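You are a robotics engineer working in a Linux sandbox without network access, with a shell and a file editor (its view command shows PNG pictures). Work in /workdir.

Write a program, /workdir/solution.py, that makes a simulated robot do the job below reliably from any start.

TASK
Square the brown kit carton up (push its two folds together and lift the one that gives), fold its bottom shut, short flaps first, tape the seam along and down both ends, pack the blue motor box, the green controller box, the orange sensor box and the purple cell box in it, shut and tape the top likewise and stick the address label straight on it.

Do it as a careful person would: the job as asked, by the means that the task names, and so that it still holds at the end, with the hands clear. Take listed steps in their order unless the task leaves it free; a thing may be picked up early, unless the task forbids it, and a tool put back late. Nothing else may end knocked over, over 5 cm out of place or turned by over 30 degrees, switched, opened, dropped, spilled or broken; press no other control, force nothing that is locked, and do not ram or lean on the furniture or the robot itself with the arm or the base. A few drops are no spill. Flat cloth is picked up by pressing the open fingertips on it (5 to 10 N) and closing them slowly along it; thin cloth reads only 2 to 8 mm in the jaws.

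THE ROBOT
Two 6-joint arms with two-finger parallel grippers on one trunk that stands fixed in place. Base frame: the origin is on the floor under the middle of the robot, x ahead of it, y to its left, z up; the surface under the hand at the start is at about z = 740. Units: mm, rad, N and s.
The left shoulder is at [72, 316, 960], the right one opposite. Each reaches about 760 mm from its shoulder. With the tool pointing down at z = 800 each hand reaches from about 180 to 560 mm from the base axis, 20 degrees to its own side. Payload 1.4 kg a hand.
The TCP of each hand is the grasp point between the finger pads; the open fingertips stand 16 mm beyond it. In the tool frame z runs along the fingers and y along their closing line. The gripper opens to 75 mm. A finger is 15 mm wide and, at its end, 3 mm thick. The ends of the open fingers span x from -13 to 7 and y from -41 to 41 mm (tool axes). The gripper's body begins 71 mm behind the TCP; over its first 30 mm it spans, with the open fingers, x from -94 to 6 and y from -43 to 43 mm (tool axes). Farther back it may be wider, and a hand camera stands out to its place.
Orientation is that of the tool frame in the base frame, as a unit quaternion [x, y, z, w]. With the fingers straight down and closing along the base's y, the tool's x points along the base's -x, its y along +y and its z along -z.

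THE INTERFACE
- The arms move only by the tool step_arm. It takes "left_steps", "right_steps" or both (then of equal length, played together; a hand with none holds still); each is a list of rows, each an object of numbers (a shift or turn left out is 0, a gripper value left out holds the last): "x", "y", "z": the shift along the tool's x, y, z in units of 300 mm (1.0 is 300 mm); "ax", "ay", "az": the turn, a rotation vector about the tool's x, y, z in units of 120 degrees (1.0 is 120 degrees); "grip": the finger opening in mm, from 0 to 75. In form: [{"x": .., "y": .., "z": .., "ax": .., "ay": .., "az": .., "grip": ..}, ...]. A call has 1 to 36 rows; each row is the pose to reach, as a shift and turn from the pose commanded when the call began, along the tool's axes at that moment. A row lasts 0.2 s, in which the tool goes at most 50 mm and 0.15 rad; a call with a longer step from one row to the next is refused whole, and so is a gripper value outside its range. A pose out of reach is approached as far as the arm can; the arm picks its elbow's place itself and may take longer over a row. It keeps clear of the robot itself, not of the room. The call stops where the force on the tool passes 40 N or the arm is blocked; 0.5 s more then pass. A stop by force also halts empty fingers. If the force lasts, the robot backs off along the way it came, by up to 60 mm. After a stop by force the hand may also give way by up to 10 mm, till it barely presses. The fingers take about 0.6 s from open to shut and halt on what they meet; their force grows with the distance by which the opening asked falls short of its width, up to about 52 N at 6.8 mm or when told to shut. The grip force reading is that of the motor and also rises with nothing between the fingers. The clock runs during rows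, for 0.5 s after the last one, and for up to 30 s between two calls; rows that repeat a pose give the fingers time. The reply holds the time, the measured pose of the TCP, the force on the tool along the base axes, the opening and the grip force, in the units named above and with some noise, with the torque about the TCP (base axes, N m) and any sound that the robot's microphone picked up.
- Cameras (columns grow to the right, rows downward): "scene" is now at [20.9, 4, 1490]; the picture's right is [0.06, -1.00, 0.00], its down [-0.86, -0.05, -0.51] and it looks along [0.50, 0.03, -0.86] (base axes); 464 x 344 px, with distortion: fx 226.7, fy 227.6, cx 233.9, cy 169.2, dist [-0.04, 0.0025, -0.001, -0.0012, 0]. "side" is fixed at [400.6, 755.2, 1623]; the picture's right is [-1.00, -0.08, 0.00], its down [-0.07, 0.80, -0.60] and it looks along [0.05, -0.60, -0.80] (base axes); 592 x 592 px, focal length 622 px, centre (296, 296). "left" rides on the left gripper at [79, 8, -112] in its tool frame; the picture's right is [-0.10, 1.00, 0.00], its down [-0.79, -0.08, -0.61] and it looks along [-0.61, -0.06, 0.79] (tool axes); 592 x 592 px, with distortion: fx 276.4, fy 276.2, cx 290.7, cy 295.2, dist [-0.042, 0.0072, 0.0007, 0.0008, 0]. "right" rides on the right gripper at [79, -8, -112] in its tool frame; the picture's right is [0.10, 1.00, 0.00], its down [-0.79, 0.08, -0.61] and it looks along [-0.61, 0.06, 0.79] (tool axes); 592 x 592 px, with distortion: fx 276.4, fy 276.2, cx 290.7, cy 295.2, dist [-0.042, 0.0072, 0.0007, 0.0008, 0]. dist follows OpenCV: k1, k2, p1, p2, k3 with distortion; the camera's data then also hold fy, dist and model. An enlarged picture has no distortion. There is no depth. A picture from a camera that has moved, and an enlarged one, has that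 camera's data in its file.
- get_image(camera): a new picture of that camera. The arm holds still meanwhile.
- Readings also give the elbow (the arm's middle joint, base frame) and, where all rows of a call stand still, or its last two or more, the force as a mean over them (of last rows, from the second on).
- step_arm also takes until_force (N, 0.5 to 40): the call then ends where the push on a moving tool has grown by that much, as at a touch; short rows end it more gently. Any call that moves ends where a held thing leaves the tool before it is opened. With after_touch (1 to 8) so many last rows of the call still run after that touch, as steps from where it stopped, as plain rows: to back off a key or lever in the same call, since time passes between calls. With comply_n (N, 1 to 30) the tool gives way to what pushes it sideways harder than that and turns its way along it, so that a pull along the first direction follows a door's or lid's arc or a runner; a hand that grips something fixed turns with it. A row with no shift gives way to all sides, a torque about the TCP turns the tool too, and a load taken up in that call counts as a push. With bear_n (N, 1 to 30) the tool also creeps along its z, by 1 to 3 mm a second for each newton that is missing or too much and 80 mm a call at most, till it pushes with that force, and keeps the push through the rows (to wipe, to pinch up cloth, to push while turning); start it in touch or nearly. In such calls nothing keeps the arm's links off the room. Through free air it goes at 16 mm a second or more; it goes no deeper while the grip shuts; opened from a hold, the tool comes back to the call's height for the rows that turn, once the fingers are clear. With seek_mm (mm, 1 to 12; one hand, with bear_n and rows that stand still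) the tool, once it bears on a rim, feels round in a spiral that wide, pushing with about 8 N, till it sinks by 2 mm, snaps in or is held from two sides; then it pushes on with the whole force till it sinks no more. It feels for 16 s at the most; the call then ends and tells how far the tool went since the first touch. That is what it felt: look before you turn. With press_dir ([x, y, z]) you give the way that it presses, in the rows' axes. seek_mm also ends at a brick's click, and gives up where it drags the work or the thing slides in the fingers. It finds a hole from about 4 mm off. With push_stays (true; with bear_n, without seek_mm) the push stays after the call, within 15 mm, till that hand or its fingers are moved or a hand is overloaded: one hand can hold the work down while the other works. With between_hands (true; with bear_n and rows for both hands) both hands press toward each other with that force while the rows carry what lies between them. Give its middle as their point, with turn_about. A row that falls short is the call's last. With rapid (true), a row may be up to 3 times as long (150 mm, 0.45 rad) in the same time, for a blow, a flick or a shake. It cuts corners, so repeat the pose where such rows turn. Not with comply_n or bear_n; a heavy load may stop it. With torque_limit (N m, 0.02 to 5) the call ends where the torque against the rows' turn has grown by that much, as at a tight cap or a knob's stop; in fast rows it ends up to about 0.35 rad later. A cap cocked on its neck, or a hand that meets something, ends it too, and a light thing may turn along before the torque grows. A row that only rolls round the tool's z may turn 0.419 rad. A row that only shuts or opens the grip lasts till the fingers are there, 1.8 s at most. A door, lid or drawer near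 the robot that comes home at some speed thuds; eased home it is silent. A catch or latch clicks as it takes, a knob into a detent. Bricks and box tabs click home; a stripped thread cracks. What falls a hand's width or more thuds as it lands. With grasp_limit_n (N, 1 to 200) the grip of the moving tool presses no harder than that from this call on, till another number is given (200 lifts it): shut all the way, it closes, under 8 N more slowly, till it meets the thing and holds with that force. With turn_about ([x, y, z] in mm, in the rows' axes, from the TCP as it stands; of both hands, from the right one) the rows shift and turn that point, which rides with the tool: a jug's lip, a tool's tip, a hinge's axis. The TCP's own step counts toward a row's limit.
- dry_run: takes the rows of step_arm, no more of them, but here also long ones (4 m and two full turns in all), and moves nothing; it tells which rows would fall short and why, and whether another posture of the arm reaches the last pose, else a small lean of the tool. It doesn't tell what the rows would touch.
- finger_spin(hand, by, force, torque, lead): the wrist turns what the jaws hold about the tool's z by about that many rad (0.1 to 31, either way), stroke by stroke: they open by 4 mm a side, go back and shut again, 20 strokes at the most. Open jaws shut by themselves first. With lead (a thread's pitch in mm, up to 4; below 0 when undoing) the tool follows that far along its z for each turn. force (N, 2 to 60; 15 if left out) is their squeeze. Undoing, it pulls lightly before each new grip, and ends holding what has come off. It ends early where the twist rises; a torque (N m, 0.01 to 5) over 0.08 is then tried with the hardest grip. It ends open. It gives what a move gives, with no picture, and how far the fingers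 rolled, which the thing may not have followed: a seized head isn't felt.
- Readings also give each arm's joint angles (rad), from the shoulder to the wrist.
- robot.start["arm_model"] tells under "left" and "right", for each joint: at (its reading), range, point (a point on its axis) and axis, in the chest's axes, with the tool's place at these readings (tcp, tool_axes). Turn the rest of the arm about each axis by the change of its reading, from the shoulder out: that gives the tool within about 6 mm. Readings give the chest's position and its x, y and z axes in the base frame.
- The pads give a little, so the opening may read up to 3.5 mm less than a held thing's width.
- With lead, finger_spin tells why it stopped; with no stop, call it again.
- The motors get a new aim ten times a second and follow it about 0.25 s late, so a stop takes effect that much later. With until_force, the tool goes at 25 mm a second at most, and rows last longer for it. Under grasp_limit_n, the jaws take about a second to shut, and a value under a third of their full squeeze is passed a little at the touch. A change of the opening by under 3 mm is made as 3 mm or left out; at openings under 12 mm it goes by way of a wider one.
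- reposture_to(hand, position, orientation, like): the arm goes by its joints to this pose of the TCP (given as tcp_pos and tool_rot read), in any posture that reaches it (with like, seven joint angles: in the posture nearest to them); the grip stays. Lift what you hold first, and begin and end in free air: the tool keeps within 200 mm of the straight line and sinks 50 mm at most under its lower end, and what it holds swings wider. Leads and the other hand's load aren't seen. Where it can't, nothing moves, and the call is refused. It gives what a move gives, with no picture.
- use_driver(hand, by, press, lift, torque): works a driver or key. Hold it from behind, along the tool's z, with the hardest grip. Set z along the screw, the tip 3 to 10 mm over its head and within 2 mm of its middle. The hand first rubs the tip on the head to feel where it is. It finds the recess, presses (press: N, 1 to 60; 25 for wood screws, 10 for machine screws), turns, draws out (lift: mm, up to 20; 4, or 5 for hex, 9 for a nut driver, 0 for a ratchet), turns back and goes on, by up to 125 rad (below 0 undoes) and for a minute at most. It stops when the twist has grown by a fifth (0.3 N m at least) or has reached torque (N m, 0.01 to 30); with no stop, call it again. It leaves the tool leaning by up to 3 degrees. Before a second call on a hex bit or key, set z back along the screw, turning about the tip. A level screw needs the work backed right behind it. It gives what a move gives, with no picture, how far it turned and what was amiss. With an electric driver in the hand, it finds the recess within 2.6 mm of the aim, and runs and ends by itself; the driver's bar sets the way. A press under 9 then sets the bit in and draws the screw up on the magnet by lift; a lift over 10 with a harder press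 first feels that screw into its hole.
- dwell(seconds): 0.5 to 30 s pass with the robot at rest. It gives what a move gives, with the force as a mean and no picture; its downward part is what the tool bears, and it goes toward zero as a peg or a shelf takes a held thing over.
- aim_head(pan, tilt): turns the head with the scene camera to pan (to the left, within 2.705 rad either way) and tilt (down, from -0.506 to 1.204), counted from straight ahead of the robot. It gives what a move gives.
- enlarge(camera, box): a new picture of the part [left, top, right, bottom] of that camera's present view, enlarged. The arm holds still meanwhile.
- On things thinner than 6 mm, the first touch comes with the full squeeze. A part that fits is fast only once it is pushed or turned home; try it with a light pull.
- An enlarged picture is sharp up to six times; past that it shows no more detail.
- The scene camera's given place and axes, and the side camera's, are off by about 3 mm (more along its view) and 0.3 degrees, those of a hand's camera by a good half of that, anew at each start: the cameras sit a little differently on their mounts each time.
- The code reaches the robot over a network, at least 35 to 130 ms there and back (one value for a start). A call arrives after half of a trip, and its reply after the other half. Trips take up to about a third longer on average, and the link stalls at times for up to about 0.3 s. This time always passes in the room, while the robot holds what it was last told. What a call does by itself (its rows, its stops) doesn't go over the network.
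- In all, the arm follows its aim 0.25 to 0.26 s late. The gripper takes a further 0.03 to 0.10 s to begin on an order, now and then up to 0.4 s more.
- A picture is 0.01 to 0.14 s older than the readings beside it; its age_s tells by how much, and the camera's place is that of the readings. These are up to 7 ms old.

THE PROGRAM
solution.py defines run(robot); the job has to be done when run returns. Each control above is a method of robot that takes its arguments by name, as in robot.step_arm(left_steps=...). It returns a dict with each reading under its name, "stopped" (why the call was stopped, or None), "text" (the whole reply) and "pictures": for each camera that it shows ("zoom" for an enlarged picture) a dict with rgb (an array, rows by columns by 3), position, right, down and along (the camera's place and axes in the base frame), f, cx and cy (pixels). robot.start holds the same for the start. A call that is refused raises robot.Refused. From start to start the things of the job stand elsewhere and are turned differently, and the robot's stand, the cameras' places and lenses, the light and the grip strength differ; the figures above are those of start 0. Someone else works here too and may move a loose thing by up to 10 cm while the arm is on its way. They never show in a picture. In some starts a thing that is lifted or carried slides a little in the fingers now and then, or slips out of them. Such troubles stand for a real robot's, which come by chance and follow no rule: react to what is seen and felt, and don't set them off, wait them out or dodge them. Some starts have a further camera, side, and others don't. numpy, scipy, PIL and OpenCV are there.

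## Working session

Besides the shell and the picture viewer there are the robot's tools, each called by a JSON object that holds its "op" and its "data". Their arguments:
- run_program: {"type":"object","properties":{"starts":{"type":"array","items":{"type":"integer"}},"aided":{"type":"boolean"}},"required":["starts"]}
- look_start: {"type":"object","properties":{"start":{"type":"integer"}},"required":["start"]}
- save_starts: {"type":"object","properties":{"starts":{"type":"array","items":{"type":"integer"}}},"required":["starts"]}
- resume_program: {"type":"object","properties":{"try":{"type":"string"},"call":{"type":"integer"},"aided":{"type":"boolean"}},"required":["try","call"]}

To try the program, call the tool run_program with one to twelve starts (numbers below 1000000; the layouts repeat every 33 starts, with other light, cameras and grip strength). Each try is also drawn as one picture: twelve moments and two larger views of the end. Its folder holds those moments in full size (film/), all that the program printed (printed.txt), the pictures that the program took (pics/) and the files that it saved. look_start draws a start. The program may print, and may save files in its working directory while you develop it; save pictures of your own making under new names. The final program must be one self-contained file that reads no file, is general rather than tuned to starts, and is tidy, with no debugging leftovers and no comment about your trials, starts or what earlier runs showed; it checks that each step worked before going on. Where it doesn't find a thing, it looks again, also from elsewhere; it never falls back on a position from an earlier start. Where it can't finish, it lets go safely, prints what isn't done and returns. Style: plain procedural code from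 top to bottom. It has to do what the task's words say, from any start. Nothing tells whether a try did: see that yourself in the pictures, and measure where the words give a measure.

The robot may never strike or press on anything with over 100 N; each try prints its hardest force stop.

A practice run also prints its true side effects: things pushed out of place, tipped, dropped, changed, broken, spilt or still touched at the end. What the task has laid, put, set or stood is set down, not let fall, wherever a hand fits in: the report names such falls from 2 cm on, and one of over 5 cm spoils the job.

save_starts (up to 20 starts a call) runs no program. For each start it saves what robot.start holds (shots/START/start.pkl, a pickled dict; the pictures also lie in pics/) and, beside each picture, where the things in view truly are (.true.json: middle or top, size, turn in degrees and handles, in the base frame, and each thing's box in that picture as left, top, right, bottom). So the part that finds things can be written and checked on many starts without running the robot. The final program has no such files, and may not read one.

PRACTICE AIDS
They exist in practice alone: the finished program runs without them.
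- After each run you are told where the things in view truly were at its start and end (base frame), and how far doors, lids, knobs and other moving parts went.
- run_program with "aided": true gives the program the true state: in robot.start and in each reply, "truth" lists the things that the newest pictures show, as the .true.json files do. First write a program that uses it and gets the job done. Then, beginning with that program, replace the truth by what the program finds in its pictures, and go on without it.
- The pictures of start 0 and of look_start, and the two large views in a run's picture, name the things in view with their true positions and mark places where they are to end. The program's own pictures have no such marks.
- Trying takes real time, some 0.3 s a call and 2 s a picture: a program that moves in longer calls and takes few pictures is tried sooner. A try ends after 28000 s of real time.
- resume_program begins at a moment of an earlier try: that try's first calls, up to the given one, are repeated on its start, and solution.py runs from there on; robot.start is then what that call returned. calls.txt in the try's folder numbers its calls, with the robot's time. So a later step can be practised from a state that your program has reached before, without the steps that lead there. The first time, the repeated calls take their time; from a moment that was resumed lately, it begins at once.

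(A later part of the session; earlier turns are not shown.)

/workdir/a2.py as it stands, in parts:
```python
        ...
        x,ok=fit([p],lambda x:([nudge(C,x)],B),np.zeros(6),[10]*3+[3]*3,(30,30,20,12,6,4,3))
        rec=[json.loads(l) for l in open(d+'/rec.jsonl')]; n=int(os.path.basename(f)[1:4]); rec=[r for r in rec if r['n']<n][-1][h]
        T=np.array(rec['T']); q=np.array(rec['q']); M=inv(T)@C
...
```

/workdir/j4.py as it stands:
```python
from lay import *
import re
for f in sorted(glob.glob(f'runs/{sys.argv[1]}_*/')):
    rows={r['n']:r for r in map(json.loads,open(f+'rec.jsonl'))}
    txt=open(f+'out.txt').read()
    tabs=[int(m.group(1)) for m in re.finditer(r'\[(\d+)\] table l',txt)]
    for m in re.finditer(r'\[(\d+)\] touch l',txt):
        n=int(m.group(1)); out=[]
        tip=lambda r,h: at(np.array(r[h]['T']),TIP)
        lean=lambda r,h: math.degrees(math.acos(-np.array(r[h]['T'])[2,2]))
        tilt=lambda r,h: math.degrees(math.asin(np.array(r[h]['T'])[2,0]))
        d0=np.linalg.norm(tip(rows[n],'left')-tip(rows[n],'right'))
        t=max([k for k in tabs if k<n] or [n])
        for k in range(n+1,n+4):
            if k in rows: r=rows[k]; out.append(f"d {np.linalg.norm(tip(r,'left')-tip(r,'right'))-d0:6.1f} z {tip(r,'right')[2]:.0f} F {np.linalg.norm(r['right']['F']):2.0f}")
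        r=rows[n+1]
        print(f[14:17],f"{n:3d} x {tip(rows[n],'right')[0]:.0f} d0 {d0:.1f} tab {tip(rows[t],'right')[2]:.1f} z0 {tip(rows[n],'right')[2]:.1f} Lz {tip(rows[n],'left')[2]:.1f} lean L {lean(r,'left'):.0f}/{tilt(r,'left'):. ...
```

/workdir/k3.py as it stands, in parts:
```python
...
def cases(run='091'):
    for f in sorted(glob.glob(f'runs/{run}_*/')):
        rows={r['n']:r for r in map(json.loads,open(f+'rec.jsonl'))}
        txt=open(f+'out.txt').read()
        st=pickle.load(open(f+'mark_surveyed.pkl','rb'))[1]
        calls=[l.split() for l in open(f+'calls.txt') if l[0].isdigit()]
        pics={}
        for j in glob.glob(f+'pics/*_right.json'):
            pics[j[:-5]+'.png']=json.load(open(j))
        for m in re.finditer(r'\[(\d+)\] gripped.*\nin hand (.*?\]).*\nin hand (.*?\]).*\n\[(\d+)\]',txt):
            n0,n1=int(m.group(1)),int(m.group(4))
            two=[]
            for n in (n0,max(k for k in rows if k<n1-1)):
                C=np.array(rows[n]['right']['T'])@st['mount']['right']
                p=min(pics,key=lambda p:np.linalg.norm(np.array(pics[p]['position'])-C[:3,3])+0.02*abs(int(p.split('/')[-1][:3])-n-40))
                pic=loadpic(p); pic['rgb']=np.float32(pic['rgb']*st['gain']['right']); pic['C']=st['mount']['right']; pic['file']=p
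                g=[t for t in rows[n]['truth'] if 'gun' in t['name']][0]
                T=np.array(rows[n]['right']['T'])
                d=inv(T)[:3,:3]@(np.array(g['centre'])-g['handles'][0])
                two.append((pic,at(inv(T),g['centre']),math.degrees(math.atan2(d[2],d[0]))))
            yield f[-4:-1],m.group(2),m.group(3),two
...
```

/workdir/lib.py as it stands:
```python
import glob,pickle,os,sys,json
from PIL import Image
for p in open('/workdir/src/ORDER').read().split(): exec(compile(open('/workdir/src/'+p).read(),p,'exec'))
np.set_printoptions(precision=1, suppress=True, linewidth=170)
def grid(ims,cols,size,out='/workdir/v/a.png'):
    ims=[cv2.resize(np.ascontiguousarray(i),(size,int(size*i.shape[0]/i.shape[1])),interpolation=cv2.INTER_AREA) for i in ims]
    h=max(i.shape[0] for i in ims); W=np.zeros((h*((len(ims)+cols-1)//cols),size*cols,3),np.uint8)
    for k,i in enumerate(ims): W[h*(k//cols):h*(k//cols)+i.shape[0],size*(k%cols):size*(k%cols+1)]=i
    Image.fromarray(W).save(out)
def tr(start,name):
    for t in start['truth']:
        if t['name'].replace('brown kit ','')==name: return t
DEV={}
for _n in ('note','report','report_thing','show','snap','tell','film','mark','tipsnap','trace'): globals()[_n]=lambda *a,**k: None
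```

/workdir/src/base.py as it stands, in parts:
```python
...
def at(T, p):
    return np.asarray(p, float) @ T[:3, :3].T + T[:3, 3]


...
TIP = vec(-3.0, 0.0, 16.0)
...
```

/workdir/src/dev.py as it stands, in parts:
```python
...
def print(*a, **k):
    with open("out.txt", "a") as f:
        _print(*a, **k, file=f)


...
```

```bash
cd /workdir; ls runs/099_start302 | grep "^s0"; grep -v "^lags" runs/099_start302/out.txt | sed -n '1,/mark step0/p' | cut -c1-200 | tail -22; grep -E "^#(6[0-9]|7[01]) " runs/099_start302/log.txt | cut -c1-140; python3 j4.py 099
```

```text
s0077_slid.png
s0099_slid.png
s0120_slid.png
s0142_slid.png
s0164_slid.png
s0199_slid.png
[27] SEEN gun [ 376.1 -387.2   -1.6] ([372.0, -389.0, 769.0], -2.0, 0)
[30] SEEN label [ 442.1 -535.     2.4] ([440.0, -536.0, 815.0], -88.0, 0)
[33] SEEN purple [368.  322.2 173.6] ([368.0, 322.0, 759.0], 84.0, 0)
[36] SEEN green [262.1 342.5 164.6] ([263.0, 343.0, 759.0], 75.0, 0)
[39] SEEN blue [238.6 244.9 172.1] ([240.0, 245.0, 762.0], 82.0, 0)
[42] SEEN orange [344.3 224.3 162. ] ([346.0, 224.0, 760.0], 73.0, 0)
== mark surveyed call 43 t 41.1
gun to [ 370.1 -444.6   48. ] 10.99410160638949
[45] SEEN gun [ 374.6 -382.4    0. ] ([372.0, -389.0, 769.0], -2.0, 0)
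[47] at gun r tip [ 313.9 -399.2  750.2] off [-0.2 -1.7  1. ] roff [-0.1 -0.3 -0.1] F [-2.7  0.4  1.6] w 50.0 m 0.64 
[48] gripped r tip [ 313.4 -399.6  749. ] off [-0.7 -2.2 -0.1] roff [-0.4 -0.  -0.3] F [ 0.7 -0.3  0.4] w 21.8 m 0.64 
[51] laid r tip [ 210.8 -575.1  754.3] off [ 2.9 -2.9  9.6] roff [-0.8 -0.5 -0.2] F [ 0.4 -0.2  2.4] w 21.8 m 0.09 
[54] SEEN gun [ 242.8 -519.8   45.8] ([240.0, -526.0, 769.0], 47.0, 0)
[56] SEEN lying [ 393.6 -104.1  -91.6    1.8] share 1.00 TRUE lying [ 393.  -105.1  268.5    2.1] rms 0.4 err [   0.6    1.  -360.1   -0.3]
== mark step0 call 56 t 59.4
#60 step_arm {'right_steps': 1} real 247.0 stopped=None | t: 65.6 | left_tcp_pos: [396.0, 91.4, 757.2] | left_tool_rot: [0.02, 0.947, -0.32,
#61 step_arm {'right_steps': 1} real 248.8 stopped=None | t: 66.4 | left_tcp_pos: [396.0, 91.4, 757.2] | left_tool_rot: [0.02, 0.947, -0.32,
#62 step_arm {'left_steps': 6, 'right_steps': 6} real 255.5 stopped=None | t: 68.2 | left_tcp_pos: [395.0, 93.6, 752.4] | left_tool_rot: [0.
#63 step_arm {'left_steps': 8, 'right_steps': 8} real 264.1 stopped=None | t: 70.4 | left_tcp_pos: [392.8, 103.3, 753.8] | left_tool_rot: [0
#64 step_arm {'left_steps': 4, 'right_steps': 4} real 274.0 stopped=None | t: 71.8 | left_tcp_pos: [393.9, 105.9, 754.4] | left_tool_rot: [0
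#65 step_arm {'left_steps': 2, 'right_steps': 2} real 278.9 stopped=None | t: 72.8 | left_tcp_pos: [394.1, 107.1, 753.9] | left_tool_rot: [0
#66 step_arm {'left_steps': 6, 'right_steps': 6} real 287.8 stopped=None | t: 74.5 | left_tcp_pos: [394.4, 107.7, 754.2] | left_tool_rot: [0
#67 step_arm {'left_steps': 6, 'right_steps': 6} real 294.0 stopped=None | t: 76.3 | left_tcp_pos: [394.2, 106.8, 755.7] | left_tool_rot: [0
#68 step_arm {'left_steps': 2, 'right_steps': 2} real 299.2 stopped=None | t: 77.3 | left_tcp_pos: [395.3, 108.3, 758.1] | left_tool_rot: [0
#69 step_arm {'left_steps': 4, 'right_steps': 4} real 304.2 stopped=None | t: 78.7 | left_tcp_pos: [392.4, 127.5, 827.9] | left_tool_rot: [0
#70 step_arm {'left_steps': 11, 'right_steps': 11, 'rapid': True} real 312.8 stopped=None | t: 81.6 | left_tcp_pos: [192.6, 515.8, 985.9] | 
#71 enlarge {'camera': 'scene', 'box': [145, 93, 348, 244]} real 314.3 stopped=None | 2.26 times; it has an f, cx and cy of its own
297  72 x 458 d0 371.2 tab 748.1 z0 748.1 Lz 743.9 lean L 34/-0 R 36/1 | d    1.3 z 753 F 27 | d   -7.2 z 803 F 14 | d  -26.4 z 851 F  9
299  85 x 440 d0 370.3 tab 744.6 z0 744.6 Lz 743.9 lean L 31/-1 R 38/2 | d    0.8 z 757 F 26 | d   -0.8 z 802 F 16 | d   -0.2 z 837 F 10
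299 100 x 437 d0 372.0 tab 749.6 z0 749.6 Lz 743.5 lean L 34/-0 R 36/1 | d   -0.8 z 759 F 28 | d   -9.9 z 809 F 15 | d  -28.7 z 852 F  6
301  75 x 461 d0 370.1 tab 747.3 z0 747.3 Lz 744.3 lean L 33/-1 R 35/1 | d    2.0 z 752 F 28 | d   -6.9 z 803 F 15 | d  -25.8 z 849 F  7
302  62 x 386 d0 367.5 tab 748.7 z0 748.7 Lz 744.3 lean L 32/0 R 40/3 | d   -3.3 z 769 F 26 | d  -11.7 z 815 F 10 | d  -25.7 z 849 F  6
302  89 x 437 d0 364.0 tab 749.4 z0 749.4 Lz 743.7 lean L 34/-0 R 60/6 | d  -92.1 z 812 F  3 | d  -87.4 z 812 F  1 | d  -47.1 z 869 F  3
302 110 x 440 d0 364.5 tab 747.6 z0 747.6 Lz 743.4 lean L 33/-0 R 61/8 | d  -95.0 z 811 F  3 | d  -91.1 z 811 F  1 | d  -52.0 z 866 F  1
302 132 x 439 d0 362.0 tab 744.7 z0 744.7 Lz 743.3 lean L 34/-0 R 61/8 | d  -94.7 z 809 F  2 | d  -91.5 z 807 F  4 | d  -47.8 z 863 F  2
302 154 x 444 d0 369.5 tab 744.3 z0 744.3 Lz 743.4 lean L 34/-0 R 61/9 | d  -99.5 z 810 F  3 | d  -95.3 z 811 F  3 | d  -54.8 z 866 F  3
302 175 x 447 d0 376.3 tab 744.3 z0 744.3 Lz 743.2 lean L 34/0 R 61/9 | d -103.6 z 811 F  2 | d -100.0 z 811 F  2 | d  -56.5 z 868 F  4
302 186 x 419 d0 367.1 tab 780.7 z0 780.7 Lz 743.4 lean L 35/-0 R 48/3 | d  -57.1 z 817 F  3 | d  -51.3 z 845 F  4 | d -111.2 z 884 F  4
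302 210 x 444 d0 378.8 tab 744.5 z0 744.5 Lz 743.5 lean L 34/0 R 61/10 | d -103.6 z 808 F  4 | d -100.6 z 808 F  1 | d  -58.4 z 865 F  1
302 221 x 421 d0 365.3 tab 783.2 z0 783.2 Lz 743.6 lean L 35/-0 R 48/3 | d  -56.2 z 818 F  3 | d  -50.8 z 845 F  5 | d -110.3 z 884 F  3
303  74 x 387 d0 372.2 tab 749.9 z0 749.9 Lz 742.1 lean L 32/-1 R 39/-0 | d   -4.2 z 769 F 26 | d  -13.4 z 814 F  8 | d  -27.4 z 851 F  4
306  71 x 477 d0 369.6 tab 746.7 z0 746.7 Lz 745.8 lean L 32/-1 R 37/3 | d   -2.4 z 755 F 27 | d   -3.4 z 802 F 16 | d   -3.6 z 838 F 14
306  97 x 483 d0 369.8 tab 747.6 z0 747.6 Lz 746.2 lean L 32/-1 R 37/4 | d   -0.9 z 758 F 25 | d   -9.5 z 804 F 13 | d  -25.5 z 845 F  6
307  78 x 428 d0 368.6 tab 749.6 z0 749.6 Lz 744.9 lean L 34/-0 R 37/-0 | d   -1.3 z 763 F 28 | d   -9.5 z 809 F 12 | d  -28.1 z 852 F  7
308  73 x 435 d0 369.6 tab 749.4 z0 749.4 Lz 743.3 lean L 31/-1 R 38/1 | d   -1.5 z 762 F 26 | d   -9.7 z 808 F 11 | d  -27.3 z 848 F  5
320  61 x 406 d0 369.6 tab 747.9 z0 747.9 Lz 745.3 lean L 33/-1 R 37/2 | d   -0.4 z 760 F 29 | d   -8.0 z 805 F 13 | d  -24.3 z 845 F  5
321  72 x 470 d0 366.6 tab 746.3 z0 746.3 Lz 743.4 lean L 33/-1 R 37/1 | d   -1.2 z 753 F 29 | d   -1.9 z 795 F 16 | d   -1.6 z 837 F 13
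321  87 x 463 d0 366.8 tab 750.1 z0 750.1 Lz 743.1 lean L 32/-1 R 37/-0 | d   -1.9 z 765 F 26 | d   -9.5 z 809 F 12 | d  -27.1 z 851 F  6
324  77 x 441 d0 369.8 tab 749.0 z0 749.0 Lz 744.3 lean L 32/-0 R 40/-0 | d   -2.0 z 773 F 28 | d  -12.9 z 817 F 13 | d  -29.9 z 851 F  6
326  61 x 522 d0 369.1 tab 747.1 z0 747.1 Lz 746.3 lean L 34/-0 R 36/2 | d   -2.9 z 752 F 28 | d   -1.5 z 799 F 15 | d   -1.4 z 833 F 14
326  75 x 518 d0 369.2 tab 747.5 z0 747.5 Lz 745.7 lean L 34/-0 R 36/2 | d   -2.2 z 751 F 27 | d   -2.0 z 800 F 17 | d   -1.3 z 836 F 14
326  90 x 513 d0 367.0 tab 755.0 z0 755.0 Lz 745.9 lean L 35/-0 R 61/9 | d -128.7 z 817 F  5 | d -128.3 z 815 F  1 | d  -85.0 z 876 F  6
326 101 x 510 d0 368.8 tab 747.0 z0 747.0 Lz 745.6 lean L 34/-0 R 36/1 | d   -2.1 z 753 F 28 | d   -8.1 z 803 F 15 | d  -27.6 z 850 F  9
```

View /workdir/runs/099_start302/film.png

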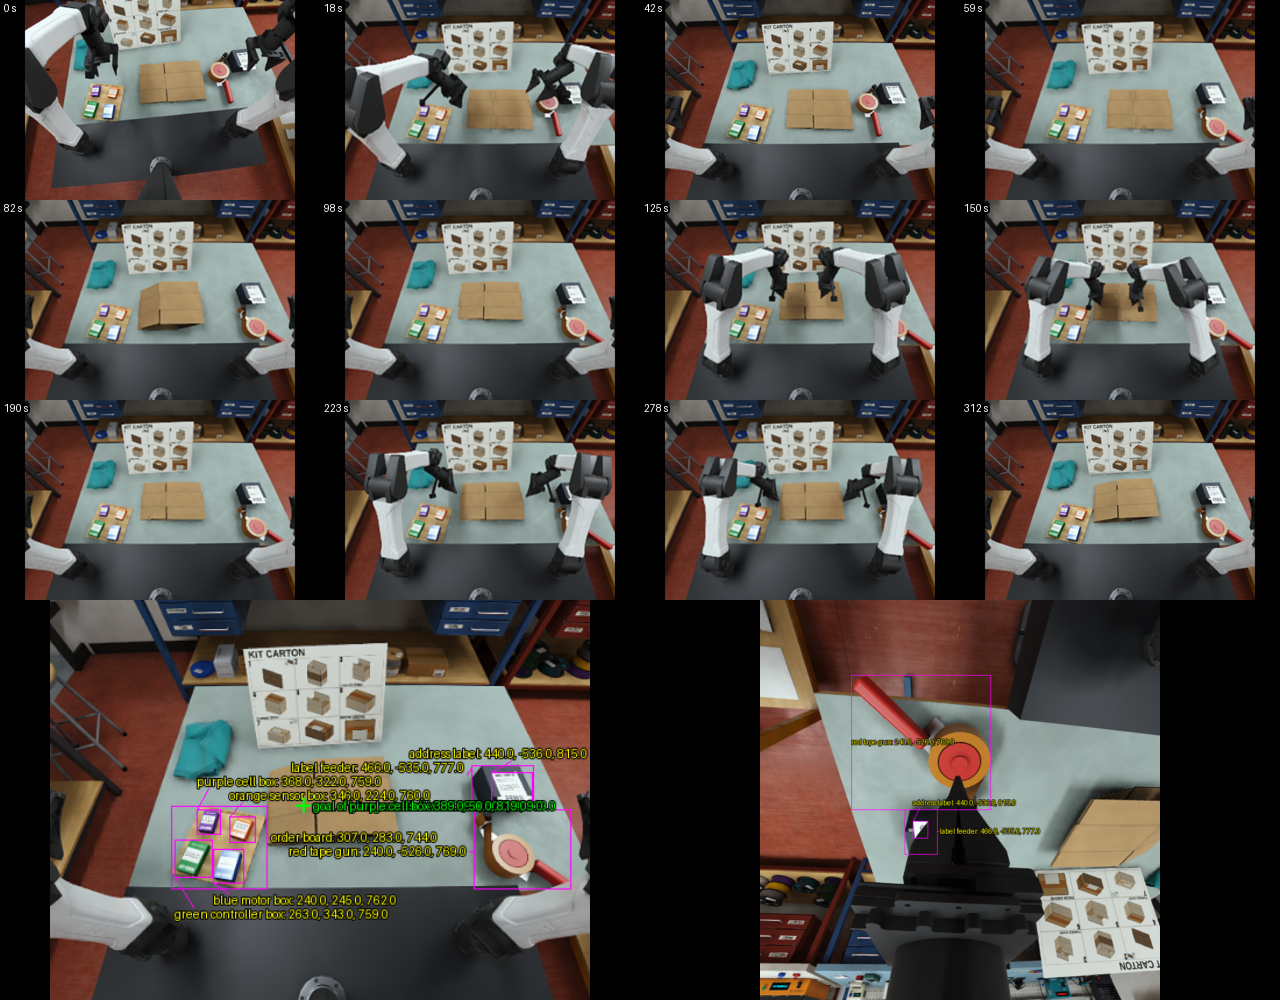

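```bash
cd /workdir; cat j4.py; cat > j5.py <<'E'
import sys,glob,json,re
from lib import *
for run in sys.argv[1:]:
  for d in sorted(glob.glob(f'runs/{run}_*')):
    try: R={r['n']:r for r in map(json.loads,open(d+'/rec.jsonl'))}
    except Exception: continue
    txt=open(d+'/out.txt').read()
    for m in re.finditer(r'\[(\d+)\] arc\[\(92, 5\)\] (\S+) (\w)',txt):
        n=int(m[1]); h='right' if m[3]=='r' else 'left'; o='left' if h=='right' else 'right'
        if n+1 not in R: continue
        tip=lambda n,h: at(np.array(R[n][h]['T']),TIP)
        def lean(n):
            z=np.array(R[n][h]['T'])[:3,2]; return math.degrees(math.atan2(z[1],-z[2]))
        s=tip(n,o); a=tip(n,h); b=tip(n+1,h); s2=tip(n+1,o)
        seen=re.search(r'SEEN lying \[(.*?)\]',txt[m.end():])
        print(d[5:].replace('_start',' '),n,h[0],'at92 dy %.1f z %.1f lean %.0f'%((s-a)[1],a[2],lean(n)),'| 98: dy %.1f z %.1f lean %.0f F'%((s2-b)[1],b[2],lean(n+1)),np.round(R[n+1][h]['F'],0),'->',seen and seen[1].split()[-1])
E
python3 j5.py 090 091 093 094 099
```

```text
from lay import *
import re
for f in sorted(glob.glob(f'runs/{sys.argv[1]}_*/')):
    rows={r['n']:r for r in map(json.loads,open(f+'rec.jsonl'))}
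    txt=open(f+'out.txt').read()
    tabs=[int(m.group(1)) for m in re.finditer(r'\[(\d+)\] table l',txt)]
    for m in re.finditer(r'\[(\d+)\] touch l',txt):
        n=int(m.group(1)); out=[]
        tip=lambda r,h: at(np.array(r[h]['T']),TIP)
        lean=lambda r,h: math.degrees(math.acos(-np.array(r[h]['T'])[2,2]))
        tilt=lambda r,h: math.degrees(math.asin(np.array(r[h]['T'])[2,0]))
        d0=np.linalg.norm(tip(rows[n],'left')-tip(rows[n],'right'))
        t=max([k for k in tabs if k<n] or [n])
        for k in range(n+1,n+4):
            if k in rows: r=rows[k]; out.append(f"d {np.linalg.norm(tip(r,'left')-tip(r,'right'))-d0:6.1f} z {tip(r,'right')[2]:.0f} F {np.linalg.norm(r['right']['F']):2.0f}")
        r=rows[n+1]
        print(f[14:17],f"{n:3d} x {tip(rows[n],'right')[0]:.0f} d0 {d0:.1f} tab {tip(rows[t],'right')[2]:.1f} z0 {tip(rows[n],'right')[2]:.1f} Lz {tip(rows[n],'left')[2]:.1f} lean L {lean(r,'left'):.0f}/{tilt(r,'left'):.0f} R {lean(r,'right'):.0f}/{tilt(r,'right'):.0f} |",' | '.join(out))
090 198 73 l at92 dy -220.6 z 743.2 lean -33 | 98: dy -197.3 z 743.1 lean -34 F [-1.  7. 11.] -> 90.9
090 199 74 l at92 dy -221.1 z 743.8 lean -32 | 98: dy -198.0 z 743.8 lean -32 F [ 0.  5. 11.] -> 90.6
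090 204 75 l at92 dy -221.4 z 741.5 lean -32 | 98: dy -197.0 z 741.7 lean -32 F [ 0.  6. 12.] -> 91.8
090 207 81 l at92 dy -325.0 z 746.0 lean -32 | 98: dy -344.3 z 745.8 lean -32 F [-2.  7. 16.] -> 0.9
090 207 109 l at92 dy -312.1 z 747.2 lean -32 | 98: dy -334.2 z 746.7 lean -31 F [-2.  8. 15.] -> 1.5
090 207 186 l at92 dy -313.9 z 745.9 lean -31 | 98: dy -333.7 z 745.4 lean -31 F [-5.  9. 16.] -> 1.6
090 207 214 l at92 dy -344.4 z 750.2 lean -28 | 98: dy -485.3 z 761.4 lean -30 F [ 1.  0. -2.] -> 1.6
090 215 74 l at92 dy -213.8 z 744.3 lean -33 | 98: dy -194.6 z 744.2 lean -33 F [ 0.  7. 10.] -> 89.5
090 216 73 l at92 dy -216.5 z 747.8 lean -31 | 98: dy -198.2 z 747.4 lean -31 F [-2.  9. 13.] -> 91.4
090 218 74 l at92 dy -223.1 z 742.8 lean -32 | 98: dy -199.5 z 743.2 lean -32 F [ 0.  6. 10.] -> 90.8
090 220 63 l at92 dy -218.4 z 747.7 lean -33 | 98: dy -197.4 z 747.6 lean -34 F [1. 5. 9.] -> 90.9
090 225 76 l at92 dy -226.6 z 742.5 lean -32 | 98: dy -201.4 z 742.3 lean -32 F [ 0.  7. 11.] -> 90.3
090 226 73 l at92 dy -227.2 z 743.2 lean -31 | 98: dy -202.6 z 743.1 lean -32 F [-2.  6. 12.] -> 91.2
090 230 66 l at92 dy -225.8 z 742.1 lean -32 | 98: dy -203.1 z 741.9 lean -32 F [ 1.  6. 12.] -> 90.9
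091 198 113 r at92 dy 217.1 z 896.1 lean 37 | 98: dy 195.8 z 894.6 lean 36 F [-2. -4. 13.] -> 90.9
091 199 183 r at92 dy 222.2 z 894.1 lean 35 | 98: dy 231.7 z 844.6 lean 25 F [ 1. -3.  1.] -> 134.3
091 204 160 r at92 dy 220.5 z 896.4 lean 36 | 98: dy 197.3 z 897.3 lean 36 F [-1. -1. 12.] -> 91.2
091 209 112 r at92 dy 216.6 z 896.1 lean 37 | 98: dy 195.5 z 895.2 lean 36 F [ 1. -2. 14.] -> 91.
091 212 78 r at92 dy 212.8 z 895.8 lean 36 | 98: dy 193.0 z 894.3 lean 35 F [ 1. -2. 12.] -> 91.6
091 215 111 r at92 dy 213.6 z 895.5 lean 37 | 98: dy 191.8 z 894.7 lean 36 F [-1. -2. 12.] -> 91.5
091 216 84 r at92 dy 208.4 z 896.4 lean 36 | 98: dy 189.8 z 893.1 lean 35 F [-0. -3. 13.] -> 91.2
091 220 110 r at92 dy 213.2 z 896.6 lean 37 | 98: dy 192.6 z 895.9 lean 36 F [ 1. -1. 13.] -> 90.7
091 225 130 r at92 dy 227.4 z 894.4 lean 36 | 98: dy 202.3 z 894.8 lean 36 F [ 2.  1. 14.] -> 89.2
091 226 125 r at92 dy 225.8 z 895.0 lean 35 | 98: dy 201.6 z 895.4 lean 36 F [ 2. -0. 11.] -> 90.
091 230 153 r at92 dy 225.4 z 900.0 lean 35 | 98: dy 204.1 z 896.5 lean 35 F [-0. -1. 12.] -> 90.3
093 231 78 r at92 dy 213.2 z 895.7 lean 36 | 98: dy 191.1 z 894.7 lean 35 F [-5. -5. 12.] -> 91.5
093 232 77 r at92 dy 220.8 z 896.6 lean 37 | 98: dy 197.9 z 895.8 lean 36 F [ 1. -2. 13.] -> 91.1
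093 233 93 r at92 dy 219.4 z 897.4 lean 37 | 98: dy 196.5 z 897.0 lean 36 F [-0. -2. 13.] -> 91.7
093 234 65 r at92 dy 202.1 z 895.9 lean 36 | 98: dy 184.4 z 894.4 lean 34 F [-1. -3. 14.] -> 101.7
093 234 83 l at92 dy -199.5 z 885.4 lean -35 | 98: dy -197.9 z 848.6 lean -27 F [ 0. -0.  1.] -> 67.1
093 234 94 r at92 dy 198.4 z 882.5 lean 36 | 98: dy 193.7 z 843.3 lean 28 F [4. 1. 4.] -> 91.3
093 235 103 r at92 dy 215.9 z 897.3 lean 37 | 98: dy 197.4 z 897.1 lean 35 F [-1. -3. 14.] -> 91.4
093 238 64 r at92 dy 222.9 z 896.5 lean 36 | 98: dy 198.6 z 897.4 lean 36 F [-1. -2. 12.] -> 91.2
093 239 65 r at92 dy 215.6 z 894.8 lean 36 | 98: dy 193.9 z 893.8 lean 36 F [-1. -2. 13.] -> 91.5
093 240 103 r at92 dy 216.0 z 895.7 lean 36 | 98: dy 193.3 z 895.1 lean 35 F [-2. -1. 13.] -> 91.2
093 242 78 r at92 dy 219.6 z 894.9 lean 37 | 98: dy 199.6 z 894.4 lean 35 F [ 2. -1. 13.] -> 91.
093 243 64 r at92 dy 218.4 z 896.9 lean 37 | 98: dy 194.3 z 897.4 lean 36 F [ 3. -2. 14.] -> 89.9
094 277 80 r at92 dy 215.0 z 896.7 lean 37 | 98: dy 191.6 z 895.2 lean 36 F [-1. -2. 12.] -> 91.2
094 279 77 r at92 dy 219.0 z 895.5 lean 37 | 98: dy 195.5 z 894.9 lean 36 F [ 2. -2. 12.] -> 90.6
094 280 81 r at92 dy 222.5 z 895.8 lean 36 | 98: dy 197.9 z 894.9 lean 36 F [ 4. -0. 13.] -> 91.5
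094 283 80 r at92 dy 224.2 z 896.0 lean 36 | 98: dy 201.0 z 896.4 lean 36 F [-2. -1. 12.] -> 91.1
094 285 65 r at92 dy 210.3 z 895.5 lean 36 | 98: dy 191.5 z 893.4 lean 35 F [ 2. -0. 13.] -> 91.1
094 287 78 r at92 dy 220.4 z 895.6 lean 37 | 98: dy 196.5 z 894.7 lean 36 F [-1. -1. 11.] -> 90.7
094 288 93 r at92 dy 216.4 z 899.5 lean 37 | 98: dy 194.8 z 899.2 lean 36 F [ 1. -2. 13.] -> 91.
094 289 64 r at92 dy 217.4 z 895.2 lean 36 | 98: dy 195.4 z 893.5 lean 35 F [ 4. -0. 15.] -> 95.5
094 289 82 l at92 dy -205.6 z 885.1 lean -36 | 98: dy -202.5 z 843.6 lean -28 F [-6.  0.  0.] -> 68.5
094 289 93 r at92 dy 209.2 z 880.9 lean 35 | 98: dy 217.7 z 824.4 lean 25 F [ 1. -0.  0.] -> 90.3
094 290 65 r at92 dy 210.5 z 896.4 lean 36 | 98: dy 192.2 z 894.2 lean 34 F [ 3. -2. 14.] -> 88.2
094 293 96 r at92 dy 218.9 z 897.1 lean 36 | 98: dy 196.6 z 894.8 lean 36 F [-2. -2. 13.] -> 91.1
094 294 65 r at92 dy 215.4 z 896.2 lean 37 | 98: dy 193.1 z 894.5 lean 36 F [-2. -3. 13.] -> 91.3
094 295 79 r at92 dy 221.0 z 895.5 lean 36 | 98: dy 197.0 z 895.7 lean 36 F [ 0. -2. 12.] -> 91.3
099 297 76 r at92 dy 215.5 z 897.3 lean 37 | 98: dy 196.1 z 896.5 lean 35 F [-3. -3. 11.] -> 90.6
099 299 104 r at92 dy 213.9 z 896.3 lean 36 | 98: dy 193.8 z 894.7 lean 36 F [ 3. -1. 14.] -> 91.
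099 301 79 r at92 dy 215.4 z 897.3 lean 37 | 98: dy 194.6 z 896.5 lean 35 F [ 1. -2. 13.] -> 92.3
099 302 66 r at92 dy 223.8 z 894.3 lean 37 | 98: dy 225.4 z 854.4 lean 28 F [ 2. -2.  1.] -> 35.3
099 302 189 r at92 dy 213.2 z 884.3 lean 36 | 98: dy 219.7 z 835.4 lean 27 F [ 2. -1.  0.] -> 17.6
099 302 224 r at92 dy 212.4 z 883.7 lean 36 | 98: dy 219.2 z 834.9 lean 27 F [ 4. -0.  0.] -> 18.
099 303 78 r at92 dy 225.0 z 896.2 lean 36 | 98: dy 200.2 z 897.3 lean 36 F [-2. -1. 13.] -> 90.9
099 306 101 r at92 dy 220.3 z 896.0 lean 37 | 98: dy 198.2 z 895.7 lean 35 F [ 2. -2. 15.] -> 92.
099 307 82 r at92 dy 214.4 z 897.1 lean 37 | 98: dy 191.0 z 895.3 lean 36 F [-2. -1. 12.] -> 90.5
099 308 77 r at92 dy 222.6 z 894.4 lean 36 | 98: dy 200.4 z 894.4 lean 36 F [ 0. -2. 13.] -> 91.3
099 320 65 r at92 dy 220.4 z 895.6 lean 37 | 98: dy 198.6 z 894.1 lean 36 F [-1.  0. 11.] -> 91.2
099 321 91 r at92 dy 216.6 z 898.3 lean 37 | 98: dy 193.5 z 898.4 lean 36 F [ 3. -1. 15.] -> 90.4
099 324 81 r at92 dy 224.8 z 894.3 lean 36 | 98: dy 198.5 z 895.0 lean 37 F [ 2. -1. 13.] -> 91.1
099 326 105 r at92 dy 210.9 z 896.7 lean 37 | 98: dy 190.6 z 894.7 lean 35 F [ 6. -0. 15.] -> 90.6
```

```bash
cd /workdir; cat src/tape.py; grep -E "^#(41[1-9]|42[0-9]|43[0-9]) " runs/099_start306/log.txt | sed -E 's/left_[a-z_ ]+: (\[[^]]*\]|[0-9.]+) \|//g; s/right_joint angles.*//' | cut -c1-330; ls runs/099_start306 | grep -E "^[sn]04"
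```

```text
# ---------------------------------------------------------------- the tape gun

GUN_HOLD = pose([-196, 33.5, -4], tool_axes(vec(0.2, 0, -0.98), X))
GUN_BALLS = np.array([[0, 0, z, 14] for z in (-13, 13)] + [[x, 33.5, 0, 18] for x in (-235, -260, -285)] + [[-32, 14, 0, 28]]
                     + [[-107 + 28 * math.cos(a), 58.5 + 28 * math.sin(a), z, 27] for a in range(6) for z in (-5, 5)], float)
ROLLER, HANDLE = 12.0, 22.0


def gun_ease(ways, hold, but="easel"):
    """How much room the gun, and the hand that holds it so, have at some poses."""
    balls = np.vstack([np.column_stack([at(G, GUN_BALLS[:, :3]), GUN_BALLS[:, 3]]) for G in ways])
    but = ("gun", "table", but)
    return min(distance(balls, blocks_but(but)), ease_of({"right": [G @ hold for G in ways]}, 40, but))


def carry_hold(ways):
    """A hold from above, the other way round than for taping, that the arm can keep through these poses of the gun."""
    holds = [pose([back, 33.5, -4], rot(Y, -lean) @ tool_axes(-Z, -X)) for back, lean in ((-202, 20), (-199, 30), (-208, 10))]
    return easiest(holds, lambda hold: gun_ease(ways, hold), 8)


def gun_way(A, B):
    """Poses of the gun on a low way from one place to another, round the feeder."""
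    A, B = (G @ pose(ROLL) for G in (A, B))
    ways = []
    for t, turn, ahead in itertools.product((0.5, 0.2, 0.8), (0.5, 0.2, 0.8), (0, -30, -60)):
        middle = pose(blend(A, B, t)[:3, 3] + ahead * X, blend(A, B, turn)[:3, :3])
        ways.append([shifted(blend(P, Q, k), 24 * Z) @ pose(-ROLL) for P, Q in ((A, middle), (middle, B)) for k in (0, 0.33, 0.67, 1)])
    return easiest(ways, lambda way: carry_hold(way)[0], 8)


def gun_rest():
    """A place for the gun well out of the carton's way, and turned so that the hand can take it the way it tapes."""
    y, z = S["places"]["label"][1, 3], S["places"]["gun"][2, 3]
    places = [pose([S["edge"] + ahead, y + aside, z], rot(Z, yaw)) @ pose(-ROLL)
              for aside in range(-40, 201, 30) for ahead in (60, 45, 80, 110) for yaw in (72, 60, 84, 48)]

    def ease(G):
        return min(gun_ease([G, shifted(G, 60 * Z)], GUN_HOLD), carry_hold([G])[0])

    roomy = list(itertools.islice((G for G in places if ease(G) > 10), 10)) or [easiest(places, ease)[1]]
    return easiest(roomy, lambda G: gun_way(S["places"]["gun"], G)[0], 6)[1]


def take_gun(hold):
    """Grips the gun's handle; gives the tool's pose in the gun's frame, or None if the gun has been moved or was missed."""
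    travel({"right": shifted(S["places"]["gun"] @ hold, 60 * Z)}, grips={"right": 50}, hold=1)
    if look_closely("right", "gun") > 18:
        return None
    T = S["places"]["gun"] @ hold
    move({"right": [shifted(T, 35 * Z), T]}, speed=100)
    settle({"right": T}); show('at gun',['right'])
    if where("right")[2, 3] < T[2, 3] + 8:
        move({}, grips={"right": 0}, grasp_limit_n=200); show('gripped',['right'])
    if not has_gun():
        move({}, grips={"right": 50})
        move({"right": shifted(T, 60 * Z)})
        return None
    S.setdefault("home", S["places"]["gun"])
    hold = inv(S["places"]["gun"]) @ where("right")
    hold[1, 3] = GUN_HOLD[1, 3]
    del S["things"]["gun"]
    holding("right", inv(hold), GUN_BALLS, 4.4, (-112, 42, -3))
    return hold


def has_gun():
    return abs(width("right") - HANDLE) < 4


def lay_gun(G, hold):
    """Lowers the gun onto the table and lets go of it."""
    if has_gun():
        move({"right": shifted(G @ hold, 1 * Z)}, speed=70)
        settle({"right": G @ hold}, 2.5, 1); show('laid',['right'])
    S["load"], S["held"] = {}, {}
    move({}, grips={"right": 50})
    move({"right": shifted(G @ hold, 60 * Z)})
    it_is("gun", G)


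def bring_gun(place):
    """Carries the gun, just clear of the top, to the place that a function gives."""
    for _ in range(6):
        goal = place()
        score, way = gun_way(S["places"]["gun"], goal); print('gun to',table_numbers(goal),score)
        hold = take_gun(carry_hold(way)[1])
        if hold is None:
            continue
        move({"right": [G @ hold for G in way]}, speed=130)
        lay_gun(goal, hold)
        if look_closely("right", "gun") < 18:
            return
    raise Trouble("I can't move the tape gun")


def gun_home():
    """Where the gun was taken from, or as near to that as other things now allow."""
    shifts = sorted(itertools.product(range(-24, 25, 12), repeat=2), key=np.linalg.norm)
    return easiest([shifted(S["home"], (a, b, 0)) for a, b in shifts], lambda G: carry_hold([G])[0], 8)[1]


def core_in_hand(hold):
    """The pose of the roll's red core in the tool's frame as the hand's camera shows it, or None; it can slide only between the jaws' faces."""
    pic, core = picture("right"), pose(ROLL + 27.5 * Z, rot(X, 90))
    red = hued(pic, 1, 10, 0.1)
    red -= 0.3 * (1 - np.abs(red)) * np.clip(colours(pic)[2] / 60 - 1, 0, 1)
    parts = [(at(inv(core), corners), red) for corners in (CORNERS * (64.5, 10, 15.5) + (-234.5, 33.5, 0), disc(ROLL, 36.5, [27.5]))]
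    T, pixels = match(pic, [where("right") @ inv(hold) @ core @ pose(0 * Z, rot(Z, turn)) for turn in (0, -8, 8)], parts, 3)
    print('in hand', table_numbers(inv(core) @ hold @ inv(where("right")) @ T), share_of(red, pixels))
    return inv(where("right")) @ T if share_of(red, pixels) > 0.3 else None


def hold_now(hold, first):
    """The hold on the gun, allowing for how far it has slid since it was first seen in the hand, and whether that is little."""
    now = core_in_hand(hold)
    if first is None or now is None:
        return hold, has_gun()
    along, across, _ = (inv(first) @ now)[:3, 3]
    far, turn = math.hypot(along, across), rotvec(first[:3, :3].T @ now[:3, :3])[2]
    slid = pose([along, across, 0], spin(turn * Z * (far > 18 and abs(turn) > 0.12))) if far > 4 else np.eye(4)
    return hold @ first @ inv(first @ slid), has_gun() and abs(along) < 12 and abs(across) < 5


# ---------------------------------------------------------------- taping

END = HALF[0] + ROLLER
LEGS = {"bottom up": -58.0, "upright": -49.0}


def gun_on(o, u, w, along, up, lean):
    """The gun's pose with its roller so far toward the robot from the seam's middle and so high, and its handle leaning back."""
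    x = -(rot(w, -lean) @ Z)
    return pose(o - along * u + (2 + up) * Z, np.column_stack([x, np.cross(-w, x), -w]))


def sealing_ease(stance, x):
    (o, u, w), down = mouth(stance, x), LEGS[stance]
    stops = ((-END - 28, -45, 3, 0), (-END, down, 3, 6), (-END, 20, 7, 0), (END + 14, 14, 47, 0), (END, down, 47, -6), (END + 40, -30, 38, 0))
    ways = [gun_on(o, u, w, *stop[:3]) for stop in stops]
    pressed = [pressing("right", G @ GUN_HOLD, -stop[3] * u + 4 * Z, inv(GUN_HOLD)[:3, 3]) for G, stop in zip(ways, stops)]
    return min(long_flaps_ease(stance, x), gun_ease(ways, GUN_HOLD, "carton"), 120 * reach_margin("right", pressed))


def tape_seam(taken, first):
    """Rolls tape up the far end, along the seam and down the near end, and cuts it, while the left fingers hold the carton down.
    Tells whether the tape was heard to unroll at the far end; if not, none is laid."""
    (o, u, w), down = mouth(*S["carton"]), LEGS[S["carton"][0]]
    axes, trim, finger, hold = np.column_stack([-u, -w, Z]), np.zeros(3), where("left"), hold_now(taken, first)[0]

    def roll(stops, free=(), within=6.0, speed=70):
        """Goes by stops (along, up, lean, push along, push up), and makes up for what the roller lags on the free axes.
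        Gives where the roller has come to."""
        for _ in range(3):
            tools = [gun_on(o, u, w, *s[:3]) @ hold for s in stops]
            stopped = move({"right": [pressing("right", T, axes @ (trim + (s[3], 0, s[4])), inv(hold)[:3, 3]) for T, s in zip(tools, stops)],
                            "left": [pressing("left", finger, 0.8 * s[3] * u - 20 * Z, EDGE, HOLD_DOWN) for s in stops]}, speed=speed, turn=0.5)
            if not has_gun():
                raise Trouble("the tape gun has slipped out of the hand")
            stops = stops[-1:]
            if stopped:
                print('STOPPED',stopped)
                for hand in HANDS:
                    start_afresh(hand)
                continue
            G=where('right')@inv(hold); print(f"[{DEV['n']}] {np.array(stops[0])} at {(G[:3,3]-o-2*Z)@axes} lean {math.degrees(math.atan2(G[:3,0]@u,-G[2,0])):.0f} roll {math.degrees(math.asin(G[2,2])):.0f} trim {trim} F {force('right')@axes} L {(at(where('left'),EDGE)-o-2*Z)@axes} apart {between(*(arm_balls(h,where(h),width(h)) for h in HANDS)):.0f}",[l for l in S['reply']['text'].split('\n') if 'hear' in l])
            if not free:
                break
            lag, need = shortfall("right", tools[-1], inv(hold)[:3, 3], axes[:, free].T)
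            trim[list(free)] = np.clip(trim[list(free)] + 0.7 * need, -2.5, 2.5)
            if np.abs(lag).max() < within:
                break
        return ((where("right") @ inv(hold))[:3, 3] - o - 2 * Z) @ axes

    for press in DEV.pop("press", (6, 7.5, 9)):
        S["heard"] = ""
        roll([(-END - 28, -45, 3, 0, 0), (-END - 14, down, 3, 0, 0)], (1, 2), speed=120)
        roll([(-END, down, 3, 0, 0), (-END, down, 3, press, 0)])
        wall = roll([(-END, -18, 3, press, 0.8)], (1, 2), 10)[0]
        o -= max(0, wall + END - 3) * u
        if "rip" in S["heard"]:
            break
    else:
        roll([(-END - 30, -20, 3, 0, 0)], speed=120)
        return False
    for inward in (26, 45):
        roll([(-END, -8, 4, 2, 0.8), (-END + 3, 20, 7, 0.8, 0.8), (-END + inward, 20, 10, 0.8, 0)], (0, 1, 2), 9)
        trim[2] = 0
        if roll([(-END + inward, ROLLER, 10, 0.8, -8)], (0, 1), 10)[2] > -5:
            break
        trim[:] = 0
    roll([(-30, ROLLER, 10, 0.8, -8)], (0, 1), 10); film('mid',o,400)
    hold, trim[0] = hold_now(taken, first)[0], min(0, trim[0])
    finger = finger_across(o, u, w, -48, 0, along=10)
    move({"left": [where("left"), shifted(where("left"), 18 * Z), shifted(finger, 18 * Z), finger]}, speed=120)
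    finger = where("left")
    roll([(-30, ROLLER, 10, 0.8, -8)])
    roll([(50, ROLLER, 15, 0.8, -8), (END - 37, ROLLER, 30, 0.8, -7)], (0, 1), 10)
    roll([(END - 24, ROLLER, 35, 0.5, -2), (END - 14, ROLLER + 6, 40, 0.5, 0), (END + 14, ROLLER + 2, 47, 0.5, 0), (END + 14, -22, 47, 0, -0.5)], (0, 1, 2), 8)
    trim[0] = 0
    roll([(END, -22, 47, 0, 0), (END, -22, 47, -6, 0)])
    roll([(END, down, 47, -6, -0.8)], (1, 2), 10); film('down',o-END*u,400)
    S["heard"] = ""
    for lean in (41, 37, 33, 28):
        roll([(END, down, lean, -5, 0)])
        if "snap" in S["heard"]:
            break
    trim[:] = 0
    roll([(END + 4, down, 38, 0, 0), (END + 40, -30, 38, 0, 0), (END + 40, 45, 28, 0, 0)], speed=120); film('off',o,400)
    return True


def return_gun(hold):
    """Takes the gun back to where it lay."""
    rest = S["places"]["gun"]
    if has_gun():
        travel({"right": shifted(rest @ hold, 70 * Z)})
    lay_gun(rest, hold)


def lift_gun(goal):
    """Takes the gun up and to a pose, anew if it slides in the jaws on the way; gives the hold on it and how it was first seen in the hand."""
    for _ in range(8):
        if gun_ease([S["places"]["gun"], shifted(S["places"]["gun"], 60 * Z)], GUN_HOLD) < -5:
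            bring_gun(gun_rest)
        taken = take_gun(GUN_HOLD)
        if taken is None:
            continue
        first = core_in_hand(taken)
        move({"right": shifted(S["places"]["gun"] @ taken, 70 * Z)}, speed=100)
        hold, firm = hold_now(taken, first)
        if firm:
            travel({"right": goal @ hold}, hold=2)
            hold, firm = hold_now(taken, first)
        if firm:
            return taken, first
        return_gun(hold)
        look_closely("right", "gun")
    raise Trouble("I can't take the tape gun")


def seal(end):
    """Folds the long flaps and tapes them down. Tells whether they stay down with the tape over both ends."""
    stance = S["carton"][0]
    for _ in range(4):
        bring_carton(lambda x: sealing_ease(stance, x), (430, 415, 445, 400, 460), (-22, -28, -15))
        travel(pushing(on_long_flaps(*mouth(*S["carton"]), -28), 0, 40), grips={"left": 0, "right": 70})
        if carton_stayed():
            break
    if not fold_long_flaps(end):
        return False
    mark('long%d' % end)
    o, u, w = mouth(*S["carton"])
    taken, first = lift_gun(shifted(gun_on(o, u, w, -END - 30, -20, 3), -60 * w))
    caught = tape_seam(taken, first)
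    move({"left": [where("left"), shifted(where("left"), 65 * Z)]}, speed=120)
    travel({"left": PARK["left"]})
    return_gun(hold_now(taken, first)[0])
    find_carton(folds=[folded(LONG_FLAPS, end, 50)])
    return caught and S["flaps"]["front", end] == 90


def shut(end):
    """Folds an end shut, short flaps first, and tapes it. Short flaps that stand in the long ones' way are folded again for longer."""
    for seconds in (10, 16, 24, 30, 30):
        if long_flaps_stand():
            if not fold_short_flaps(end, seconds):
                continue
            mark('short%d' % end)
        if seal(end):
            return
    raise Trouble("the flaps don't stay shut")
#411 get_image {'camera': 'right'} real 2376.3 stopped=None | taken
#412 step_arm {'right_steps': 4} real 2382.4 stopped=None | t: 669.6 |        right_tcp_pos: [320.3, -559.2, 766.5] | right_tool_rot: [0.851, 0.512, 0.103, -0.053] | right_wrist_force: [-1.3, 0.2, 1.0] | right_torque: [0.05, 0.0, 0.02] | right_width: 49.9 | right_finger_force: 0.1 | 
#413 step_arm {'right_steps': 1} real 2385.7 stopped=None | t: 670.5 |        right_tcp_pos: [317.2, -558.4, 762.7] | right_tool_rot: [0.852, 0.51, 0.102, -0.054] | right_wrist_force: [0.1, 0.5, 0.3] | right_torque: [0.03, 0.02, -0.03] | right_width: 49.9 | right_finger_force: 0.0 | 
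#414 step_arm {'right_steps': 1, 'grasp_limit_n': 200} real 2390.1 stopped=None | t: 671.5 |         right_tcp_pos: [317.0, -558.4, 762.4] | right_tool_rot: [0.854, 0.508, 0.101, -0.053] | right_wrist_force: [0.9, -1.1, -1.1] | right_mean force: [0.73, -0.22, 0.8] | right_torque: [0.01, 0.14, -0.05] | right_width: 21.8 | right_f
#415 get_image {'camera': 'right'} real 2392.3 stopped=None | taken
#416 step_arm {'right_steps': 4} real 2400.5 stopped=None | t: 673.3 |        right_tcp_pos: [318.2, -556.9, 831.1] | right_tool_rot: [0.853, 0.509, 0.104, -0.056] | right_wrist_force: [-1.1, 0.6, -5.5] | right_torque: [-0.34, 0.09, 0.01] | right_width: 21.8 | right_finger_force: 54.1 | 
#417 get_image {'camera': 'right'} real 2403.0 stopped=None | taken
#418 step_arm {'right_steps': 9, 'rapid': True} real 2418.7 stopped=None | t: 676.2 |        right_tcp_pos: [529.0, -389.9, 949.1] | right_tool_rot: [0.168, 0.881, 0.318, 0.307] | right_wrist_force: [5.3, -2.0, -3.7] | right_torque: [-0.21, 0.21, -0.09] | right_width: 21.7 | right_finger_force: 53.7 | 
#419 step_arm {'right_steps': 11, 'rapid': True} real 2429.5 stopped=None | t: 679.0 |         right_tcp_pos: [574.4, -160.2, 1025.3] | right_tool_rot: [-0.467, 0.611, 0.357, 0.53] | right_wrist_force: [-0.1, -0.5, -2.9] | right_mean force: [0.61, -0.21, -2.82] | right_torque: [-0.33, 0.25, -0.03] | right_width: 21.7 | right_fin
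#420 get_image {'camera': 'right'} real 2431.6 stopped=None | taken
#421 step_arm {'right_steps': 1} real 2439.8 stopped=None | t: 680.9 |        right_tcp_pos: [574.5, -160.5, 1023.4] | right_tool_rot: [-0.464, 0.617, 0.355, 0.527] | right_wrist_force: [3.2, -0.4, -4.3] | right_torque: [-0.27, 0.23, 0.07] | right_width: 21.7 | right_finger_force: 54.1 | 
#422 step_arm {'right_steps': 3} real 2444.9 stopped=None | t: 682.1 |        right_tcp_pos: [565.4, -193.9, 1069.4] | right_tool_rot: [-0.461, 0.624, 0.353, 0.523] | right_wrist_force: [-1.1, 1.6, -6.4] | right_torque: [-0.4, 0.21, -0.09] | right_width: 21.7 | right_finger_force: 54.0 | 
#423 step_arm {'right_steps': 9, 'rapid': True} real 2455.7 stopped=None | t: 684.6 |        right_tcp_pos: [484.5, -433.2, 921.6] | right_tool_rot: [0.309, 0.874, 0.306, 0.215] | right_wrist_force: [2.0, -2.1, -3.9] | right_torque: [-0.18, 0.02, 0.05] | right_width: 21.7 | right_finger_force: 54.4 | 
#424 step_arm {'right_steps': 8, 'rapid': True} real 2465.6 stopped=None | t: 686.9 |        right_tcp_pos: [327.6, -547.4, 844.6] | right_tool_rot: [0.848, 0.503, 0.156, -0.06] | right_wrist_force: [1.0, -1.6, -0.3] | right_torque: [0.28, -0.4, 0.08] | right_width: 21.9 | right_finger_force: 53.4 | 
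#425 step_arm {'right_steps': 5} real 2472.8 stopped=None | t: 688.5 |        right_tcp_pos: [328.5, -550.0, 796.7] | right_tool_rot: [0.852, 0.497, 0.155, -0.061] | right_wrist_force: [-2.1, 2.5, 8.2] | right_torque: [0.16, 0.28, 0.04] | right_width: 21.8 | right_finger_force: 54.3 | 
#426 step_arm {'right_steps': 1} real 2477.4 stopped=None | t: 689.8 |        right_tcp_pos: [317.0, -559.5, 761.4] | right_tool_rot: [0.855, 0.506, 0.104, -0.054] | right_wrist_force: [0.9, -0.6, 0.6] | right_torque: [0.05, -0.04, -0.01] | right_width: 74.7 | right_finger_force: 0.0 | 
#427 step_arm {'right_steps': 2} real 2480.8 stopped=None | t: 690.8 |        right_tcp_pos: [316.3, -559.1, 821.6] | right_tool_rot: [0.855, 0.506, 0.103, -0.054] | right_wrist_force: [0.8, -0.7, -1.0] | right_torque: [-0.03, -0.05, -0.03] | right_width: 74.7 | right_finger_force: 0.2 | 
#428 step_arm {'right_steps': 17, 'rapid': True} real 2494.1 stopped=None | t: 694.9 |        right_tcp_pos: [196.8, -507.7, 970.9] | right_tool_rot: [0.049, 0.999, 0.02, 0.01] | right_wrist_force: [0.2, -0.6, -0.5] | right_torque: [-0.05, -0.03, -0.01] | right_width: 74.7 | right_finger_force: 0.2 | 
#429 step_arm {'right_steps': 1, 'rapid': True} real 2497.9 stopped=None | t: 695.9 |        right_tcp_pos: [191.8, -506.2, 978.9] | right_tool_rot: [-0.007, 1.0, 0.015, 0.008] | right_wrist_force: [1.9, -2.7, 0.9] | right_torque: [-0.01, 0.05, -0.04] | right_width: 74.7 | right_finger_force: 0.0 | 
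#430 step_arm {'left_steps': 5} real 2504.8 stopped=None | t: 697.5 |        right_tcp_pos: [191.6, -506.2, 978.9] | right_tool_rot: [-0.007, 1.0, 0.015, 0.008] | right_wrist_force: [0.6, -0.8, 0.3] | right_torque: [-0.02, -0.03, -0.03] | right_width: 74.7 | right_finger_force: 0.0 | 
#431 step_arm {'left_steps': 3} real 2509.3 stopped=None | t: 698.8 |        right_tcp_pos: [191.6, -506.1, 978.9] | right_tool_rot: [-0.007, 1.0, 0.015, 0.008] | right_wrist_force: [0.3, -0.9, 0.3] | right_torque: [-0.01, -0.02, 0.02] | right_width: 74.7 | right_finger_force: 0.1 | 
#432 step_arm {'left_steps': 15, 'rapid': True} real 2519.0 stopped=None | t: 702.5 |        right_tcp_pos: [191.6, -506.0, 978.9] | right_tool_rot: [-0.007, 1.0, 0.015, 0.008] | right_wrist_force: [0.9, -1.0, 0.5] | right_torque: [0.0, -0.04, 0.03] | right_width: 74.7 | right_finger_force: 0.0 | 
```

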